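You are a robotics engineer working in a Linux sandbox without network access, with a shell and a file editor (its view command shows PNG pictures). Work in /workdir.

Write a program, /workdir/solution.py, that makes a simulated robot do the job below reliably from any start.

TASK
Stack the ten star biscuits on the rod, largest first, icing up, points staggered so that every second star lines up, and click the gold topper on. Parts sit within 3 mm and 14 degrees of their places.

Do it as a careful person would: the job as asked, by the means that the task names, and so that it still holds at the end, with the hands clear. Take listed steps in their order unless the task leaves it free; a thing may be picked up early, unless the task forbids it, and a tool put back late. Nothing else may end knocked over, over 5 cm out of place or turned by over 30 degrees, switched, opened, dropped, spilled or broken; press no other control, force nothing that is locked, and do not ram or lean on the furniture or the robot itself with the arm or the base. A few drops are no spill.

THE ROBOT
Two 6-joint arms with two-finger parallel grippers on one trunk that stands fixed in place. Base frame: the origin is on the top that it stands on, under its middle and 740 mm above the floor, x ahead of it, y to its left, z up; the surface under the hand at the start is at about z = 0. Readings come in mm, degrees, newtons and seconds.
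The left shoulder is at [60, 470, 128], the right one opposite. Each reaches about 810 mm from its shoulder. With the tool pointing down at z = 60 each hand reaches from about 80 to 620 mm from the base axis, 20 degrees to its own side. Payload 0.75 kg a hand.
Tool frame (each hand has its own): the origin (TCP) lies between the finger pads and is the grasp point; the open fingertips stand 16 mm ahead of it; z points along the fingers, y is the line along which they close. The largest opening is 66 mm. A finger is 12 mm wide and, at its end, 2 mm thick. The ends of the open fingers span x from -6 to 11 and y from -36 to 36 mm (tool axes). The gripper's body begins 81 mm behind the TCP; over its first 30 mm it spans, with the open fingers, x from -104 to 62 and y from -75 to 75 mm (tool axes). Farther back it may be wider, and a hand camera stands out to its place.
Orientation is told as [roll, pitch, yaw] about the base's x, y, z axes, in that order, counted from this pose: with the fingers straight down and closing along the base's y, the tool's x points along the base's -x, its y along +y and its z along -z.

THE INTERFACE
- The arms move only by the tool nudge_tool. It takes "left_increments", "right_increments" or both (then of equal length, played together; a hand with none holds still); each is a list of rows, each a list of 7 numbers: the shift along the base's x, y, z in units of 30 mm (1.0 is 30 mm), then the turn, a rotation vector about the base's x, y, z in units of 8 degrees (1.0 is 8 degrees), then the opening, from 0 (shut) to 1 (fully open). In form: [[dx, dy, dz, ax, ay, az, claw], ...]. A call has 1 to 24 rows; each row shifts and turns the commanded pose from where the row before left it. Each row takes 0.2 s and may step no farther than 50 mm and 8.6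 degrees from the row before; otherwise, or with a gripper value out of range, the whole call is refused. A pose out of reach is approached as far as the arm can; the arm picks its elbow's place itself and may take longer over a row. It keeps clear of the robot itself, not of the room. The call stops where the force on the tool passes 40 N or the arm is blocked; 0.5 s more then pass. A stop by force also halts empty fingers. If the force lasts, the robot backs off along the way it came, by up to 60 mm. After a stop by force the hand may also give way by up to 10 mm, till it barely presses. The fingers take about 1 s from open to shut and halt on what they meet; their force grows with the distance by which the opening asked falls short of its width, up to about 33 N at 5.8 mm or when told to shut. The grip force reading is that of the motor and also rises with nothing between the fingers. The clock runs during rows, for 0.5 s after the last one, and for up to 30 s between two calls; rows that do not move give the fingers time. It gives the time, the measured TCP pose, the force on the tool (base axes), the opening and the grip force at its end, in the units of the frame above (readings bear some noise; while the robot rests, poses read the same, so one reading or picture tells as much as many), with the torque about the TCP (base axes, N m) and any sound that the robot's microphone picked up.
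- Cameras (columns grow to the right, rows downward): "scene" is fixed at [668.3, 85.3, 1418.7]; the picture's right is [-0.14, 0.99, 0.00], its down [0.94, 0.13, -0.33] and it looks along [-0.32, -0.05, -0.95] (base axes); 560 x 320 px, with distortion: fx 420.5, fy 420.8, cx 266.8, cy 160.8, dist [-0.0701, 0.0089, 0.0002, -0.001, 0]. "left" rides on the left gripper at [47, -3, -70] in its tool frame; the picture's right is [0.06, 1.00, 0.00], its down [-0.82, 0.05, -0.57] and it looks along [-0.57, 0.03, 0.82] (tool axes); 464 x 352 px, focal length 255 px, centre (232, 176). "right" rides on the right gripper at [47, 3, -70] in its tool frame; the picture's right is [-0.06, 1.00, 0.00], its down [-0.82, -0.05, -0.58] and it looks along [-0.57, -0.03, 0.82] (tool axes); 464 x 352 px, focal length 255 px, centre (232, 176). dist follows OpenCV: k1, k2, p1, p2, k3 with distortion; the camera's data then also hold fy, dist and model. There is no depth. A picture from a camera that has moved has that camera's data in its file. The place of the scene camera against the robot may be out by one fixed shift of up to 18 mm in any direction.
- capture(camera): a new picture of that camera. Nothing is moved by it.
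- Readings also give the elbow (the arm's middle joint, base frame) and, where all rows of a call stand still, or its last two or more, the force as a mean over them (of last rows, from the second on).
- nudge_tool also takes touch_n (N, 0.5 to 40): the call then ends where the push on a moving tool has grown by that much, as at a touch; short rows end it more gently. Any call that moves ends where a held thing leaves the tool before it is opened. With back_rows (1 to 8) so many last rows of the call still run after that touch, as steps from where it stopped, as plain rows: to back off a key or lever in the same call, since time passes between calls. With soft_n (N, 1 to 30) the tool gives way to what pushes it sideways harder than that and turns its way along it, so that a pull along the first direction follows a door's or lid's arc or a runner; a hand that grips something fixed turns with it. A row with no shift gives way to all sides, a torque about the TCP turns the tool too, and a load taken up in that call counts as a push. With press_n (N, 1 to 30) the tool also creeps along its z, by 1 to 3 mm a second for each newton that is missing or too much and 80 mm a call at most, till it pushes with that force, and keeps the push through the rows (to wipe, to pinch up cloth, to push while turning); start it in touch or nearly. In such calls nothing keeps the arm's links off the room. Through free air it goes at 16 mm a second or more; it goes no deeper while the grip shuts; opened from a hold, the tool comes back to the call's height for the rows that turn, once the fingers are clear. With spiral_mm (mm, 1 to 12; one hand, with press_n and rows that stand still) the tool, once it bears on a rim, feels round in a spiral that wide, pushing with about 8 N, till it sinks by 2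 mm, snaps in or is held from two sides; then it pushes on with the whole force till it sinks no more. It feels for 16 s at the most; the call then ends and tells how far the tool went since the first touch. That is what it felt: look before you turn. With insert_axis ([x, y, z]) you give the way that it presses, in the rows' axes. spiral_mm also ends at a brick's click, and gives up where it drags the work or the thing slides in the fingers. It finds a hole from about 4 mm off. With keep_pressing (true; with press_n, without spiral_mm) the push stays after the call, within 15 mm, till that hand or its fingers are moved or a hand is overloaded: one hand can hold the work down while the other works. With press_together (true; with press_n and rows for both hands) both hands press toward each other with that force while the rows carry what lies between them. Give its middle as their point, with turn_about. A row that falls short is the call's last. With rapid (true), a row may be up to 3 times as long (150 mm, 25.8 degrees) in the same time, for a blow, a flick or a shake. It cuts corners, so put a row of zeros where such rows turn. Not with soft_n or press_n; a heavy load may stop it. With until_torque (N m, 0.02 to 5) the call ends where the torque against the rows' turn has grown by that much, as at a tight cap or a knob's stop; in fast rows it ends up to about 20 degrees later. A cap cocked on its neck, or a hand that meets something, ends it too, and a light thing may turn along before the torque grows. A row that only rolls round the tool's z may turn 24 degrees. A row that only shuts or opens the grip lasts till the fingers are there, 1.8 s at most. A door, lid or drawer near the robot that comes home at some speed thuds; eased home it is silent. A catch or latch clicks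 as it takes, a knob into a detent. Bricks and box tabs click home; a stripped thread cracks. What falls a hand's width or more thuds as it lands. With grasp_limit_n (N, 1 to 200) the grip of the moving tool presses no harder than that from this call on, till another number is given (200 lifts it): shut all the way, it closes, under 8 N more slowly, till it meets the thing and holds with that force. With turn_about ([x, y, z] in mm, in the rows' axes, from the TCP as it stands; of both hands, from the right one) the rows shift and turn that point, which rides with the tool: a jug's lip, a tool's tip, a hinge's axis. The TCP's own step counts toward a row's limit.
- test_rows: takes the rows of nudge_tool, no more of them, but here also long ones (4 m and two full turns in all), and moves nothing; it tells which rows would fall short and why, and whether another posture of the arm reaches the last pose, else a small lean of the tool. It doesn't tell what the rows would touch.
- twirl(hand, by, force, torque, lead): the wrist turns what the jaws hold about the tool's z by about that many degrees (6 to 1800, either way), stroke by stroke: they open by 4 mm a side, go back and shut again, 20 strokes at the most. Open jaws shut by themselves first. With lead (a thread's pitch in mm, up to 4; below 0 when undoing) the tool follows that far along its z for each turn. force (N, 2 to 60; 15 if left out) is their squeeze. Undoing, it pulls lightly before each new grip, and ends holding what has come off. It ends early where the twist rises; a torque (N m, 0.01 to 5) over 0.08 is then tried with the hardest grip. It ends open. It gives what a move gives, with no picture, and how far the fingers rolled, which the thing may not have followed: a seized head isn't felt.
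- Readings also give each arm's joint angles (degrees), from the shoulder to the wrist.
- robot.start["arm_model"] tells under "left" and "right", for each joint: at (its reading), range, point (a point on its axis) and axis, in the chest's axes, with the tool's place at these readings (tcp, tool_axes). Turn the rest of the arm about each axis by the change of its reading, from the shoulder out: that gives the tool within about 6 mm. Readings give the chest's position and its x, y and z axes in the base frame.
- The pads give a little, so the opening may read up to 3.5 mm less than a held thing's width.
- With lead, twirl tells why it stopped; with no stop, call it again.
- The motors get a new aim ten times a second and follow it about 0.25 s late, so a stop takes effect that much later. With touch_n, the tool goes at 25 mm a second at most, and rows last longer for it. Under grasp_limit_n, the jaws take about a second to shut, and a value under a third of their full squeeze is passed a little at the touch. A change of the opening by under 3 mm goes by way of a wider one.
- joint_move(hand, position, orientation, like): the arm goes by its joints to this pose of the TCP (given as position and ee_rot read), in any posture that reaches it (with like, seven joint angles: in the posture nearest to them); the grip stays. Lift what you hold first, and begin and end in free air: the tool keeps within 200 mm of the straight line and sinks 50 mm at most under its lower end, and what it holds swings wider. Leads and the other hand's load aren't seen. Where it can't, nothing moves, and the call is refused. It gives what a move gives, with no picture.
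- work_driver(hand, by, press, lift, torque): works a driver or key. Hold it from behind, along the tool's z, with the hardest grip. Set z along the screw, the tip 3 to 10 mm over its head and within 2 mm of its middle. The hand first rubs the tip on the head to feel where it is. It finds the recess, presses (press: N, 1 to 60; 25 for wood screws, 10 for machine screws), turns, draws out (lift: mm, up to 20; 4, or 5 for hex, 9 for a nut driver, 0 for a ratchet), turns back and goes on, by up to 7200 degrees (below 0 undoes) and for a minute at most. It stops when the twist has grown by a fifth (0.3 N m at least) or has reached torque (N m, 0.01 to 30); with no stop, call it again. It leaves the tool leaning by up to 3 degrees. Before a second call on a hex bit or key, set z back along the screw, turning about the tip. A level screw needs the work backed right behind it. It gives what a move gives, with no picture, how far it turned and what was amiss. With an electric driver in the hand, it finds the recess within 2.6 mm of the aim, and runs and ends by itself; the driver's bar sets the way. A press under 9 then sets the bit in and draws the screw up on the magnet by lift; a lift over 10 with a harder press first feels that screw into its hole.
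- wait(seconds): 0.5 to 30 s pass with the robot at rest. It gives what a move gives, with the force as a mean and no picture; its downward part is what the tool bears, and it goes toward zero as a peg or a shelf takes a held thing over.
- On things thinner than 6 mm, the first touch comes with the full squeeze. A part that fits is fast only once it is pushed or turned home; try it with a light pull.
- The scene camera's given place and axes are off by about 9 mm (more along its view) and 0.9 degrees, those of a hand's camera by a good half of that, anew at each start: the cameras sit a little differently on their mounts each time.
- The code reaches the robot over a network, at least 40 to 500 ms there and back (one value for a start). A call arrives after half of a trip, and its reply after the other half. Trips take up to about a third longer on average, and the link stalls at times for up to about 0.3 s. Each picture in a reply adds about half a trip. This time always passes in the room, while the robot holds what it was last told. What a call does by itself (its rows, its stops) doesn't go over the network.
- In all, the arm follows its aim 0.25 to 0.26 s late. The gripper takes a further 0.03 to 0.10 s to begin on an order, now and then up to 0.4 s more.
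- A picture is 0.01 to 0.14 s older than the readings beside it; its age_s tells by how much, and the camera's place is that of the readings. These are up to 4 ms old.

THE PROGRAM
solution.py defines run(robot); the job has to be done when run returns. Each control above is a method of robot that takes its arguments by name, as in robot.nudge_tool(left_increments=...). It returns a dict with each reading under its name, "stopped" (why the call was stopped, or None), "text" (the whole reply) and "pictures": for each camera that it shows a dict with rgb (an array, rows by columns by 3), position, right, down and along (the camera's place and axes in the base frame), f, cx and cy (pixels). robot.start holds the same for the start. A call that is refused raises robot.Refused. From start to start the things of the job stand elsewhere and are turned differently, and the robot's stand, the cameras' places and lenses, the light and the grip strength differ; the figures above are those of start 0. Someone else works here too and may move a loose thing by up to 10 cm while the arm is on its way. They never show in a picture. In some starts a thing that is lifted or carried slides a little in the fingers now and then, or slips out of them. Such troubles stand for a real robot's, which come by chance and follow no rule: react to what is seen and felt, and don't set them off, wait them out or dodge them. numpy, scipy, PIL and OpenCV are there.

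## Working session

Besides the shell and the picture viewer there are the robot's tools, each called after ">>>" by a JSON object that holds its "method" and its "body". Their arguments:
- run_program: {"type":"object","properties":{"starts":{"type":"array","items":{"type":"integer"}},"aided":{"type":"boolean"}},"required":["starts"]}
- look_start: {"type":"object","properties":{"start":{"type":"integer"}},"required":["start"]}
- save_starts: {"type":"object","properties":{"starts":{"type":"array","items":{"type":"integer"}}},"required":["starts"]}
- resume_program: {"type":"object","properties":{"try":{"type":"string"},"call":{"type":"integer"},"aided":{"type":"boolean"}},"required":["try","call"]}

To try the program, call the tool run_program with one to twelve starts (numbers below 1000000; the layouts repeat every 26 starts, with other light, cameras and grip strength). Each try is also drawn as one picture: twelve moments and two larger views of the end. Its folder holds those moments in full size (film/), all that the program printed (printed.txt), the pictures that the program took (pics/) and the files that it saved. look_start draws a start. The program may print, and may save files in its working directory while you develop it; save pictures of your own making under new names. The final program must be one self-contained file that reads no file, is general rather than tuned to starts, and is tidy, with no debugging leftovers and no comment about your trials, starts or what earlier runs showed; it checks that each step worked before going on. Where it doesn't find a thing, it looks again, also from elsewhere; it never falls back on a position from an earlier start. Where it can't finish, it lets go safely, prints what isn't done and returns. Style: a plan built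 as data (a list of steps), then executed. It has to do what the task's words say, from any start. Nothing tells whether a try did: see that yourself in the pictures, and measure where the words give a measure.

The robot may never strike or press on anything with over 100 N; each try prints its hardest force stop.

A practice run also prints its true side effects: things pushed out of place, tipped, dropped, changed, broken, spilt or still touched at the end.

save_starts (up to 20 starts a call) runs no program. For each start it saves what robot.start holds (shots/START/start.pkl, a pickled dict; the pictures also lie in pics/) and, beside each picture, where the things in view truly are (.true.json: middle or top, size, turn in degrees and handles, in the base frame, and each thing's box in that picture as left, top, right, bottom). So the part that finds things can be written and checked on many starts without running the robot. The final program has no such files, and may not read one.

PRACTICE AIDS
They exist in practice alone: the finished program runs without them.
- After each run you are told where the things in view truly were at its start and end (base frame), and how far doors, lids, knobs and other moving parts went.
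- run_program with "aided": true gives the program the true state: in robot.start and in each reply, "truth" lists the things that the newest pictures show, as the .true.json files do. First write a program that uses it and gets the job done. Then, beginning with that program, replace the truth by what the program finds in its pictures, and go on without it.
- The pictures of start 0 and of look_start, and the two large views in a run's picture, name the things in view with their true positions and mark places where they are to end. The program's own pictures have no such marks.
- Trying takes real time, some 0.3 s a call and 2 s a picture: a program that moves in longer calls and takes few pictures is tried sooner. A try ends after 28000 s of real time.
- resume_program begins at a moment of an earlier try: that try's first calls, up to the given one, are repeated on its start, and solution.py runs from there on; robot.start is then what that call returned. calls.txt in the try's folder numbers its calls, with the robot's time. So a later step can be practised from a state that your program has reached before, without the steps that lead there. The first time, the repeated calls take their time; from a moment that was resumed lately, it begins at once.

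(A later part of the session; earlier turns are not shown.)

```bash
cd /workdir && wc -l src/*.py && cat src/e_parts.py
```

```text
   228 src/a_geometry.py
   183 src/b_arm.py
   236 src/c_vision.py
    85 src/d_calibration.py
   404 src/e_parts.py
   132 src/f_room.py
   858 src/g_job.py
  2126 total


# ---------------------------------------------------------------- finding the parts

BLUR = 0.1    # pixels by which an outline is found too far in


def ring(radius, height, count=16):
    angles = np.arange(count) * 2 * np.pi / count
    return np.c_[radius * np.cos(angles), radius * np.sin(angles), np.full(count, float(height))]


def topper_pieces(tip=18.3, notch=9.6, middle=27.5, thick=9.8, radius=9.0):
    """The topper as convex pieces; its frame sits under the socket, with x along the plate."""
    pieces = [np.vstack([ring(radius, 0), ring(radius, 12), ring(thick / 2, 16)])]
    for angle in range(90, 450, 72):
        kite = [(0, 0), (notch, angle - 36), (tip, angle), (notch, angle + 36)]
        pieces.append(np.array([[reach * direction(turn)[0], side, middle + reach * direction(turn)[1]]
                                for reach, turn in kite for side in (-thick / 2, thick / 2)]))
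    return pieces


class Solid:
    """A part made of convex pieces and known by its silhouette."""

    pieces = ()
    upturned = False

    def errors(self, view, pixels, frame):
        """Pixel distances from the outline, with the part at a pose in the camera's frame, and which to trust."""
        distances = [outside(pixels, view.project(carry(frame, piece), np.eye(4))) for piece in self.pieces]
        return np.min(distances, 0) + BLUR, np.ones(len(pixels), bool)

    def expected(self, view, frame):
        """Pixels at which the outline should show."""
        hulls = [hull_of(view.project(carry(frame, piece), np.eye(4))) for piece in self.pieces]
        pixels = np.vstack([hull + (np.roll(hull, -1, 0) - hull) * share
                            for hull in hulls for share in (0.2, 0.5, 0.8)])
        return pixels[self.errors(view, pixels, frame)[0] > BLUR - 0.01]


class Star(Solid):
    """Biscuit number k, counted from the largest: its shape, its grasp and its looks.

    It is known by its icing, unless it lies upturned; its frame is then under the icing.
    """

    period = 72              # its symmetry
    pivot = (0, 0, THICK)    # the point round which a fit turns it
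    play = 2.5               # how far it may seem to turn in the fingers without having met anything

    def __init__(self, k):
        self.k, self.name, self.notch = k, f"star {k + 1}", ICING_NOTCH[k]
        self.seat = BASE_TOP + THICK * k
        self.span = 2 * NOTCH_RADIUS[k] * np.sin(0.4 * np.pi) + 5.3    # between the two notches that are gripped
        self.tight = self.span > OPENING - 3    # the fingers go in with their corners first and wedge
        self.lean = 27 if self.tight else 30 if k < 5 else 20    # of the hand that holds it best
        self.leans = (self.lean,) if self.tight else (-12, 0, 12, 18, 24, 30, 36, 42)
        self.opening = min(OPENING, self.span + 13)
        kite = [(NOTCH_RADIUS[k], 180), (NOTCH_RADIUS[k], -36), (TIP_RADIUS[k], -2), (TIP_RADIUS[k], 2),
                (NOTCH_RADIUS[k], 36)]
        self.pieces = [np.array([reach * direction(angle + turn) + [0, 0, height]
                                 for reach, turn in kite for height in (0, THICK)]) for angle in range(0, 360, 72)]
        self.corners = np.vstack(self.pieces)
        self.balls = np.c_[np.vstack([ring(radius, THICK / 2, 5) for radius in np.arange(TIP_RADIUS[k] - 5, 0, -9)]),
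                           np.full(5 * len(np.arange(TIP_RADIUS[k] - 5, 0, -9)), 7.0)]

    def fingers_at(self, behind, height, lean):
        """The tool's pose in the star's frame, by where the fingertips' back corners lie to two notches."""
        turn = hand_turn(0, lean)
        return pose([-NOTCH_RADIUS[self.k] * np.cos(0.4 * np.pi) - behind, 0, height] - turn @ TIP_BACK, turn)

    def grasp(self, lean, height=1.8):
        if self.tight:
            return self.fingers_at(8.3, 5.0, lean)
        length, _, rise = hand_turn(0, lean) @ (TIP_FRONT - TIP_BACK)
        return self.fingers_at(length - min(2.4, (self.opening - self.span) / 3), height - min(0, rise), lean)

    def gate(self, lean):
        """The pose at which the fingertips just enter the notches."""
        return self.fingers_at(2.8, THICK - 1, 38) if self.tight else self.grasp(lean, THICK - 1)

    def exits(self):
        """Further poses that letting go needs."""
        return [self.fingers_at(6.0, 6.5, 48)] if self.tight else []

    def slips(self, held, _):
        """Where to seek the star in the hand: guesses, their spread, how many to try and the share that will do."""
        yield [held @ pose(shift) for shift in grid((3, 0, 3), 1.5)], [3, 1.5, 3, 2, 6, 2], 1, 0.8
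        yield [held @ about(self.pivot, [0, pitch, 0], shift + [0, 0, 4]) for pitch in range(-30, 31, 6)
               for shift in grid((8, 0, 14), 2)], [4, 2, 4, 4, 9, 3], 4, 0.7

    def outlines(self, view):
        return view.dough() if self.upturned else view.icing()

    def errors(self, view, pixels, frame):
        if self.upturned:
            return super().errors(view, pixels, frame)
        camera = np.linalg.inv(frame)
        probes = np.vstack([pixels, pixels + [0.02, 0], pixels + [0, 0.02]])
        top, foot = (view.cast(probes, height, camera)[0] for height in (THICK, THICK - ICING_THICK))
        error, across, down = np.minimum(icing_error(top, self.notch), icing_error(foot, self.notch)).reshape(3, -1)
        errors = 0.02 * error / (np.hypot(across - error, down - error) + 1e-9)
        return errors + BLUR, on_straight_edges(top[:len(pixels)], self.notch)

    def expected(self, view, frame):
        if self.upturned:
            return super().expected(view, frame)
        root = self.notch * direction(36)
        flank = root + np.outer(np.linspace(0.1, 1.0, 6) * self.notch, direction(-np.degrees(FLANK)))
        points = np.vstack([flank * [1, side, 0] @ spin([0, 0, turn]).T + [0, 0, THICK]
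                            for side in (-1, 1) for turn in range(0, 360, 72)])
        return view.project(carry(frame, points), np.eye(4))


class Topper(Solid):
    """The gold topper: its shape, its grasp and its looks."""

    name, period, play = "the topper", 180, 6.0
    seat, pivot = BASE_TOP + THICK * STARS, (0, 0, 23)
    span, opening, tight = 9.8, 40.0, False
    swivel = 0.3    # how far it may turn about the upright as the fingers shut
    lean, leans = 8, (-12, 0, 8, 16, 24, 36)
    pieces = topper_pieces()
    corners = np.vstack(pieces)
    balls = np.array([[0, 0, 8, 11], [0, 0, 28, 19]])

    @staticmethod
    def grasp(lean):
        """The tool's pose in the topper's frame: the fingertips on the plate's faces, over the socket."""
        turn = hand_turn(0, lean)
        return pose([0, 0, 23] - turn @ (TIP_FRONT + TIP_BACK) / 2, turn)

    def gate(self, lean):
        return shifted(self.grasp(lean), [0, 0, 20])

    @staticmethod
    def exits():
        return []

    def slips(self, held, from_aside):
        """As for a star.  How the topper has swung in the fingers only shows from aside."""
        guesses = [held @ about(self.pivot, [0, pitch, 0], shift) for shift in grid((4.5, 0, 9), 1.5)
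                   for pitch in (range(-18, 19, 6) if from_aside else [0])]
        yield guesses, [3, 0.1, 3, 0.2, 8, 0.2] if from_aside else [3, 3, 3, 0.3, 0.3, self.swivel], 2, 0.5

    @staticmethod
    def outlines(view):
        return view.gold()


class FallenTopper(Topper):
    """The topper at rest with some tilt and roll; its frame sits on the table under it, with x toward its top."""

    upturned, opening = True, 58.0
    period, pivot, swivel = 360, (12, 0, 6), 6.0
    lean, leans = -37, (-41, -37, -33, 0, 24)    # at the first three, the hand can stand it up

    def __init__(self, tilt, roll):
        turn = spin([0, tilt, 0]) @ spin([0, 0, roll])
        self.socket = pose([-20.5, 0, -(Topper.corners @ turn[2]).min()], turn)    # the upright topper's frame
        self.pieces = [carry(self.socket, piece) for piece in Topper.pieces]
        self.corners = np.vstack(self.pieces)
        self.balls = np.c_[carry(self.socket, Topper.balls[:, :3]), Topper.balls[:, 3]]
        self.span = np.ptp(np.vstack(self.pieces[1:])[:, 1])

    @staticmethod
    def grasp(lean):
        """The tool's pose with the pads on the plate, where its side points are."""
        turn = hand_turn(0, lean)
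        return pose([12, 0, 11] - turn @ (PINCH - [0, 0, 4.5]), turn)


UPRIGHT, ON_FACE, ON_EDGE = Topper(), FallenTopper(97, 90), FallenTopper(75, 0)


def locate(shape, views, guesses, spread, tries=1):
    """Fits a part's pose to pictures, from the best guesses; `spread` tells how far it may differ, in its own axes.

    Returns the pose and the share of the outline in sight that bears it out.
    """
    inverses = [np.linalg.inv(view.camera) for view in views]
    outlines = [np.vstack([[-999, -999]] + [outline for outline, _ in shape.outlines(view)]) for view in views]
    trees = [cKDTree(outline) for outline in outlines]

    def misses(frame):
        gaps = [np.zeros(0)]
        for view, inverse, tree in zip(views, inverses, trees):
            pixels = shape.expected(view, inverse @ frame)
            gaps.append(tree.query(pixels[view.shows(pixels)])[0])
        gaps = np.concatenate(gaps)
        return np.r_[gaps, np.full(max(0, 18 - len(gaps)), 99)]

    def refine(guess):
        def placed(values):
            return guess @ about(shape.pivot, values[3:], values[:3])

        def errors(values, chosen):
            frame = placed(values)
            return [shape.errors(view, pixels, inverse @ frame)
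                    for view, inverse, pixels in zip(views, inverses, chosen)]

        def residuals(values):
            return np.concatenate([error for error, _ in errors(values, chosen)]) / (0.4 * reach), values / spread

        near = [outline[outside(outline, view.project(carry(guess, shape.corners))) < 10]
                for view, outline in zip(views, outlines)]
        values = np.zeros(6)
        for reach in (12, 5, 2, 1):
            chosen = [outline[(np.abs(error) < reach) & (sure | (reach > 2))]
                      for outline, (error, sure) in zip(near, errors(values, near))]
            chosen = [pixels[::1 + len(pixels) // 300] for pixels in chosen]
            values = solve(residuals, values, (1.0,), 4)
        return placed(values), (misses(placed(values)) < 1.2).mean()

    best = sorted(guesses, key=lambda frame: np.minimum(misses(frame), 10).mean())[:tries]
    return max(map(refine, best), key=lambda fit: fit[1])


def find_topper(views):
    """The topper's shape and pose, wherever and however it lies; the pose is None where it does not show."""
    blobs = [(view, area.mean(0)[None]) for view in views for _, area in view.gold()]
    if len(blobs) < 3:
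        return UPRIGHT, None
    spots = np.array([[view.cast(pixel, height)[0][0] for view, pixel in blobs] for height in range(6, 190, 3)])
    agreement = np.exp(-(np.linalg.norm(spots[:, None] - spots[:, :, None], axis=3) / 10) ** 2)
    for _ in range(3):
        layer, first = np.unravel_index(agreement.sum(2).argmax(), spots.shape[:2])
        members = np.flatnonzero(agreement[layer, first] > 0.1)
        if len(members) < 3:
            break
        middle, agreement[:, members] = np.median(spots[layer, members], axis=0), 0
        seeing = sorted({blobs[member][0] for member in members},
                        key=lambda view: np.linalg.norm(view.camera[:3, 3] - middle))[:4]
        level = [flat_pose(*middle[:2] + shift, height, yaw)
                 for yaw in range(0, 360, 15) for shift in grid((3, 3), 3) for height in (0, BASE_TOP)]
        fits = [(shape, *locate(shape, seeing, level, [5, 5, 1.5, 0.3, 0.3, 20], 4))
                for shape in (UPRIGHT, ON_FACE, ON_EDGE)]
        shape, frame, share = max(fits, key=lambda fit: fit[2])
        if share < 0.65:
            turns = Rotation.random(500, np.random.default_rng(len(views))).as_matrix()
            anyhow = [pose(middle, turn) @ pose([0, 0, -21]) for turn in turns]
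            shape, (frame, share) = UPRIGHT, locate(UPRIGHT, seeing, anyhow, [5, 5, 5, 20, 20, 20], 6)
        if share > 0.6 and in_reach(middle):
            return shape, frame
    return UPRIGHT, None


def find_level(star, view, height):
    """The pose of a star that lies level at some height, or None."""
    spots = [view.cast(area, height + THICK)[0].mean(0) for _, area in view.icing()]
    guesses = [flat_pose(*(spot[:2] + shift), height, yaw) for spot in spots if in_reach(spot)
               for shift in grid((8, 8), 4) for yaw in range(0, 72, 8)]
    frame, share = locate(star, [view], guesses, [5, 5, 2, 0.3, 0.3, 8], 3) if guesses else (None, 0)
    return frame if share > 0.65 else None


def find_turn(star, view, frame):
    """The frame of a mostly hidden star, turned about its hole until its icing lies on the picture's, or None."""
    pixels = np.argwhere(~view.hidden)[:, ::-1] + 0.5
    drum = np.vstack([ring(TIP_RADIUS[star.k], height) for height in (0, THICK)])
    pixels = pixels[outside(pixels, view.project(carry(frame, drum))) < 0]
    iced, best = sample(view.iced * 1.0, pixels), (0.3, None)
    for guess in (turned(frame, angle) for angle in range(0, 72, 2)):
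        camera = np.linalg.inv(guess) @ view.camera
        biscuit = Solid.errors(star, view, pixels, np.linalg.inv(camera))[0] < 0
        icing = biscuit & (icing_error(view.cast(pixels, THICK, camera)[0], star.notch) < 0)
        contrast = np.subtract(*(iced[area].sum() / (area.sum() + 1) for area in (icing, biscuit & ~icing)))
        if contrast > best[0]:
            best = (contrast, guess)
    return best[1]


def find_stray(star, views):
    """The pose of a star that may lie anyhow, from pictures in which all known things are hidden, or None.

    Random poses near unexplained patches of biscuit are bred until one fits all pictures.
    """
    cameras, random = [view.camera for view in views], np.random.default_rng(len(views))
    kinds = [np.pad(np.select([view.hidden, view.iced, view.baked], [0, 3, 2], 1), 1) for view in views]
    worth = np.array([[0, -1, 1, -0.5], [0, -1, -0.5, 1], [0, -1, 1, 1]])    # of each kind for dough, icing or either
    notch, least = NOTCH_RADIUS[star.k], 0.62 - 0.025 * star.k * (len(views) > 10)    # a small star fits less well
    flanks = [direction(36), 1.35 * direction(17), 1.35 * direction(-17)]
    inner = 0.9 * ICING_NOTCH[star.k] * np.array([*flanks, [2, 0, 0]])
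    outer = (1.1 * notch + 2) * np.array([*flanks, [1.85, 0, 0]])
    points = np.array([[np.vstack(spots @ spin([[0, 0, turn] for turn in range(0, 360, 72)])) + [0, 0, side * THICK / 2]
                        for side in (-1, 1)] for spots in (inner, outer)])

    def look_up(places):
        for view, camera, kind in zip(views, cameras, kinds):
            pixels = np.clip(view.project(places, camera) + 1, 0, np.subtract(kind.shape[::-1], 1)).astype(int)
            yield camera, kind[pixels[..., 1], pixels[..., 0]]

    def judge(middles, turns):
        """How well poses fit, and how many pictures' worth of each is in sight."""
        places = np.einsum("nij,abpj->nabpi", turns, points) + middles[:, None, None, None]
        score, seen = 0.15 * np.minimum(0, places[:, 0, ..., 2].min((1, 2))), 0
        for camera, kind in look_up(places):
            facing = ((camera[:3, 3] - middles) * turns[..., 2]).sum(1) > 0
            inside = worth[np.where(facing[:, None], [2, 1], [0, 2])[..., None], kind[:, 0]]
            score = score + inside.mean((1, 2)) - (kind[:, 1] > 1).all(1).mean(1)
            seen = seen + (kind[:, 0] > 0).mean((1, 2))
        return score, seen

    spots = grid((430, 620, 24), 8) + [300, 0, 30]
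    votes = sum(worth[2, kind] for _, kind in look_up(spots))
    for _ in range(6):
        if votes.max() < 2:
            break
        near = np.linalg.norm(spots - spots[random.choice(np.flatnonzero(votes == votes.max()))], axis=1) < 3 * notch
        middles = spots[random.choice(np.flatnonzero(near & (votes >= votes.max() - 1)), 6000)]
        turns, votes[near] = Rotation.random(6000, random).as_matrix(), 0
        for step in np.geomspace(14, 0.7, 12):
            fittest = np.argsort(-judge(middles, turns)[0])[np.arange(1000) % 40]
            noise = random.normal(size=(2, 1000, 3)) * step * (np.arange(1000) >= 40)[:, None]
            middles, turns = middles[fittest] + noise[0] * notch / 60, spin(noise[1]) @ turns[fittest]
        score, seen = judge(middles[:1], turns[:1])
        if score[0] > least * max(seen[0], 2.5):
            return pose(middles[0], turns[0]) @ pose([0, 0, -THICK / 2])
    return None


def in_reach(point):
    return -130 < point[0] < 740 and abs(point[1]) < 620


def find_rod(views):
    """The tip of the rod, where pictures show a thin, upright strip of wood over the bare stand, or None."""
    spots = grid((270, 330, 0), 3) + [290, 0, 0]
    votes = np.zeros(len(spots))
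    for view in views:
        camera = view.camera
        warmth = np.where(view.hidden, np.nan, view.warmth)
        aside = np.cross(spots - camera[:3, 3], [0, 0, 1])
        aside *= 10 / np.linalg.norm(aside, axis=1)[:, None]
        for height in np.linspace(BASE_TOP + 10, ROD_TOP - 10, 6):
            left, middle, right = (sample(warmth, view.project(spots + side * aside + [0, 0, height], camera))
                                   for side in (-1, 0, 1))
            votes += np.nan_to_num(np.clip(middle - np.maximum(left, right), -0.05, 0.12) * (middle > 0.12))
    tip = spots[votes.argmax()] + [0, 0, ROD_TOP]
    seeing = [view for view in views if view.shows(view.project([tip, tip - [0, 0, 60]])).all()]
    if len(seeing) < 2:
        return None
    tip, shares = fit_rod(seeing, tip, 90)
    return tip if (shares > 0.6).sum() >= 2 else None


def fit_rod(views, near, length):
    """Fits the rod's tip to the outline of its upper length; returns it and each picture's share that bears it out."""
    cameras = [view.camera for view in views]
    arc = np.radians(np.linspace(-50, 50, 9))[:, None]
    depths = np.outer(np.geomspace(2.5, length, 14), [0, 0, 1])

    def outline(tip, camera):
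        away = direction(bearing(tip - camera[:3, 3]))
        aside = np.cross([0, 0, 1], away)
        rim = np.cos(arc) * away + np.sin(arc) * aside
        points = np.vstack([ROD_RADIUS * aside - depths, -ROD_RADIUS * aside - depths, 3.6 * rim - [0, 0, 0.7]])
        upward = np.tile([0, 0, 1], (len(depths), 1))
        return tip + points, np.vstack([-upward, upward, np.cross([0, 0, 1], rim)])

    def outlines(values):
        """The values are x, y, the blur's shift of the edges and the tip's height as each picture has it."""
        return [outline(np.r_[values[:2], height], camera) for height, camera in zip(values[3:], cameras)]

    def errors(values):
        return np.array([edges.errors(points, camera)
                         for edges, (points, _), camera in zip(found, outlines(values), cameras)]) - values[2]

    prior, spread = np.r_[near[:2], 0, [ROD_TOP] * len(views)], np.r_[8, 8, 0.3, [1.5] * len(views)]
    shifts = grid((12, 12, 3), 1)
    rises = np.hstack([view.contrast(np.where(view.hidden, np.nan, -view.warmth), *model, shifts, 2, camera)
                       for view, model, camera in zip(views, outlines(prior), cameras)])
    x, y, z = shifts[(np.clip(rises / 0.06, -0.3, 1).mean(1) - 0.0007 * (shifts ** 2).sum(1)).argmax()]
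    values = prior + np.r_[x, y, 0, [z] * len(views)]
    for reach in (4, 2):
        found = [view.edges(-view.warmth, *model, reach, camera)
                 for view, model, camera in zip(views, outlines(values), cameras)]
        shown = np.array([view.shows(edges.pixels) for view, edges in zip(views, found)])
        used = shown & (np.array([edges.strength for edges in found]) > 0.015)
        values = solve(lambda v: (errors(v)[used] / 0.4, (v - prior) / spread), values, (reach, 1.5))
    good = used & (np.abs(errors(values)) < 1.3)
    return np.r_[values[:2], values[3:].mean()], good.sum(1) / np.maximum(shown.sum(1), 15)


def fit_stub(views, star):
    """Fits the rod's tip, where it sticks out of the last star, to its rim against the icing."""
    near, arc = star[:3, 3] + [0, 0, ROD_TOP - BASE_TOP - THICK * (STARS - 1)], np.linspace(-80, 80, 17)
    rims = [np.array([direction(bearing(near - view.camera[:3, 3]) + turn) for turn in arc]) for view in views]

    def residuals(values):
        errors = [edges.errors(points + [*values, 0])[used] for edges, points, used in found]
        return np.concatenate(errors) / 0.4, values / 0.7

    shift = np.zeros(3)
    for reach in (3, 1.5):
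        found = []
        for view, rim in zip(views, rims):
            points = near + 3.6 * rim - [0, 0, 0.7]
            edges = view.edges(view.vivid, points + shift, np.cross([0, 0, 1], rim), reach, view.camera)
            behind = carry(np.linalg.inv(star), view.cast(edges.pixels, star[2, 3] + THICK)[0])
            found.append((edges, points, (edges.strength > 5) & (np.hypot(*behind.T[:2]) > ICING_HOLE + 0.8)))
        shift[:2] = solve(residuals, shift[:2], (reach, 1.5))
    return near + shift
```

```bash
cd /workdir && cat src/f_room.py && cat tmp/u3.py && cat dev/unaided.py
```

```text
# ---------------------------------------------------------------- keeping clear

def slab(outline, half_width):
    return np.array([[x, side * half_width, z] for x, z in outline for side in (-1, 1)], float)


def hand_pieces(width):
    """The hand as convex pieces in the tool's frame, the fingers first."""
    finger = np.array([[x, width / 2 + y, z] for xs, ys, z in (
        ((-1.3, 8.7), (0, 1.5), 17.2), ((-18, 19), (4, 23), -30), ((-36, 31), (4, 28), -82)) for x in xs for y in ys])
    return [finger, finger * [1, -1, 1],
            slab([(-40, -82), (31, -82), (-40, -114), (31, -114)], 75),
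            slab([(30, -90), (50, -68), (63, -78), (55, -96), (30, -112)], 14),
            slab([(-98, -88), (-61, -105), (-122, -135), (-85, -153), (-30, -125), (-30, -150)], 33),
            slab([(-34, -112), (34, -112), (-34, -228), (34, -228)], 34)]


def column(x, y, heights, radius):
    return np.array([[x, y, height, radius] for height in heights], float)


def arm_balls(arm, angles):
    """An arm and its hand, in some posture, as balls."""
    hand = np.array([(0, side * (arm.width / 2 + 10), z, 22) for side in (-1, 1) for z in (0, -30, -60)]
                    + [(-5, y, -98, 42) for y in (-50, 0, 50)]
                    + [(-92, 0, -120, 48), (48, 0, -88, 28), (0, 0, -150, 48)])
    joints = arm.chain.pivots(angles)[1]
    links = np.vstack([np.linspace(joints[4], joints[2], 8), np.linspace(joints[2], joints[1], 8)])
    return np.r_[np.c_[carry(arm.tool(angles), hand[:, :3]), hand[:, 3]], np.c_[links, np.full(len(links), 45.0)]]


def polar_posture(arm, azimuth, radius, height, swivel, lean, tilt):
    sense = arm.chain.sense
    position = arm.chain.shoulder * [1, 1, 0] + radius * direction(sense * azimuth) + [0, 0, height]
    return arm.chain.inverse(pose(position, hand_turn(sense * (azimuth + swivel), lean) @ spin([sense * tilt, 0, 0])))


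class Room:
    """Knows where things are, and moves the arms round them."""

    def __init__(self, arms):
        self.arms = arms
        self.loose = {}     # the pose of each part on the table
        self.stack = {}     # the pose of each part on the rod
        self.tip = None     # of the rod

    def obstacles(self, but=()):
        """Everything as balls (x, y, z, radius)."""
        balls = [column(0, 0, range(110, 600, 15), 20), column(0, 0, (5, 25), 52), column(0, 0, (55, 80), 38)]
        balls += [column(*arm.chain.shoulder[:2], (0,), 108) for arm in self.arms]
        if self.tip is not None:
            rim = ring(BASE_RADIUS - 11, 10, 40) + self.tip * [1, 1, 0]
            balls += [np.c_[rim, np.full(len(rim), 12.0)],
                      column(*self.tip[:2], np.arange(ROD_TOP - 3, 15, -6), ROD_RADIUS + 0.5)]
        balls += [np.c_[carry(frame, part.balls[:, :3]), part.balls[:, 3]]
                  for part, frame in [*self.loose.items(), *self.stack.items()] if part not in but]
        return np.vstack(balls)

    def space(self, spots, but=()):
        """How far spots on the table lie from the nearest thing."""
        balls = self.obstacles(but)
        return (np.linalg.norm(spots[..., None, :2] - balls[:, :2], axis=-1) - balls[:, 3]).min(-1)

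    def hide(self, view):
        """Marks the rod and all parts whose place is known as hidden in a picture."""
        view.hide([np.vstack([ring(ROD_RADIUS, 0), ring(ROD_RADIUS, BASE_TOP - ROD_TOP)])], pose(self.tip), 2)
        for part, frame in [*self.loose.items(), *self.stack.items()]:
            view.hide(part.pieces, frame, 2)

    def clearance(self, arm, postures, pieces, but=(), mate=None):
        """The least gap, at each posture, from a hand's pieces or its forearm to things and to a posed mate."""
        postures = np.array(postures)
        balls = np.vstack([self.obstacles(but)] + ([] if mate is None else [arm_balls(arm.mate, mate)]))
        tools = arm.tool(postures)
        local = np.linalg.inv(tools) @ np.c_[balls[:, :3], np.ones(len(balls))].T
        gaps = []
        for corners in pieces:
            planes = np.unique(ConvexHull(corners).equations.round(6), axis=0)
            gaps.append(((planes @ local).max(1) - balls[:, 3]).min(-1))
        joints = arm.chain.pivots(postures)[1]
        for share in np.linspace(0, 0.8, 9):
            spots = joints[:, 4] + share * (joints[:, 2] - joints[:, 4])
            gaps.append((np.linalg.norm(spots[:, None] - balls[:, :3], axis=2) - balls[:, 3]).min(-1) - 36)
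        return np.min(gaps, axis=0)

    def go(self, arm, posture):
        """Takes an arm to a posture, straight if that is clear and else over the top or round about."""
        pieces = hand_pieces(max(arm.width, arm.claw * OPENING))
        if arm.part:
            pieces.append(carry(arm.held, arm.part.corners))

        def gaps(postures):
            tools = arm.tool(np.array(postures))
            lowest = (np.vstack(pieces) @ tools[:, 2, :3].T).min(0) + tools[:, 2, 3]
            return np.minimum(self.clearance(arm, postures, pieces, mate=arm.mate.angles), lowest)

        def above(angles, height, back=0, aside=0):
            frame = arm.tool(angles)
            inward = -direction(bearing(frame[:3, 3] - arm.chain.shoulder))
            lift = np.cross(inward, [0, 0, aside]) + [0, 0, max(0, height - frame[2, 3])]
            options = (arm.posture(shifted(frame, lift + way * inward)) for way in range(back, back + 200, 25))
            return next((option for option in options if option is not None), angles)

        def routes():
            for aside, back, height in product((0, 60, -60), (0, 70, 140), (0, 100, 160, 215, 250, 290)):
                yield [arm.angles, above(arm.angles, min(height, 100) if aside else height),
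                       above(arm.angles, height, back, aside), above(posture, height, back, aside),
                       above(posture, height), posture]
            for radius, azimuth, height in product((400, 260), (45, 20, 70), (160, 250)):
                yield [arm.angles, above(arm.angles, height), polar_posture(arm, azimuth, radius, 270, 0, 0, 0),
                       above(posture, height), posture]

        ends = gaps([arm.angles, posture])
        best = (-np.inf, None)
        for corners in routes():
            path = np.vstack([np.linspace(a, b, 2 + int(np.abs(b - a).max() / 1.5))
                              for a, b in zip(corners, corners[1:])])
            tools = arm.tool(path)[:, :3, 3]
            wanted = np.minimum.reduce([np.full(len(path), 30.0)] + [
                gap - 1 + 0.15 * np.linalg.norm(tools - end, axis=1) for gap, end in zip(ends, tools[[0, -1]])])
            spare = gaps(path)
            if (spare - wanted).min() > best[0]:
                best = ((spare - wanted).min(), corners, spare.min())
            if best[0] > 0:
                break
        if best[0] < 0 and best[2] < min(3, ends.min() - 2):
            raise Trouble(f"the {arm.side} arm has no clear way")
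        corners = best[1]
        arm.travel(*[later for earlier, later in zip(corners, corners[1:]) if np.abs(later - earlier).max() > 0.3]
                   or [posture])
import sys; sys.path.insert(0,'/workdir/dev')
from unaided import *
job,P=rebuild('062_start168')
for k in range(8):
    s=job.stars[k]; job.room.loose.pop(s); job.room.stack[s]=m.flat_pose(191,-39,s.seat,-87+36*k)
star=job.stars[8]; job.room.loose.pop(star)
for a,b in ((467,525),(547,584),(596,623),(635,657)):
    vs=[view(job,P[n]) for n in P if a<=n<=b]
    for v in vs: job.room.hide(v)
    f=m.find_stray(star,vs[-12:]); print(a,b,len(vs),None if f is None else (m.carry(f,[0,0,6]).round(),m.tilt_of(f).round()))
    if f is not None: print('   ',[np.round(s).tolist() for s in job.strokes(star,f)[:2]])
v=view(job,P[469]); print('corner',v.cast(np.array([[396.,50],[345,2],[195,350]]),0)[0])
v=view(job,P[487]); print('rear',v.cast(np.array([[58.,10],[60,200]]),0)[0])
"""rebuilds job + views of an unaided run from its pictures"""
import sys,json,glob,os; sys.path.insert(0,'/workdir/dev')
from off import *
from PIL import Image
def pictures(d):
    calls=[int(l.split()[0]) for l in open(f'/workdir/runs/{d}/calls.txt') if 'capture' in l]
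    files=sorted((f for f in glob.glob(f'/workdir/runs/{d}/pics/*.png') if '/000_' not in f),key=lambda f:int(os.path.basename(f).split('_')[0]))
    return dict(zip(calls,files))
def view(job,f):
    p=json.load(open(f[:-3]+'json')); p['rgb']=np.array(Image.open(f).convert('RGB')); arm=job.arms['right' in f]
    T=m.camera_pose(p)@np.linalg.inv(arm.lens); q=arm.chain.inverse(T)
    return m.View(arm,p,q)
def rebuild(d):
    P=pictures(d); c=f'/workdir/tmp/job_{d}.pkl'
    if os.path.exists(c): return pickle.load(open(c,'rb')),P
    r=R(); r.start=pickle.load(open(f'/workdir/shots/{d.split("start")[1]}/start.pkl','rb')); job=m.Job(r); fs=list(P.values())
    job.park=lambda arm:None; job.sweep=lambda arm:[view(job,f) for f in fs[:24] if arm.side in f]
    job.survey(); del job.park,job.sweep; job.robot=None
    for a in job.arms: a.robot=None
    pickle.dump(job,open(c,'wb')); return job,P
```

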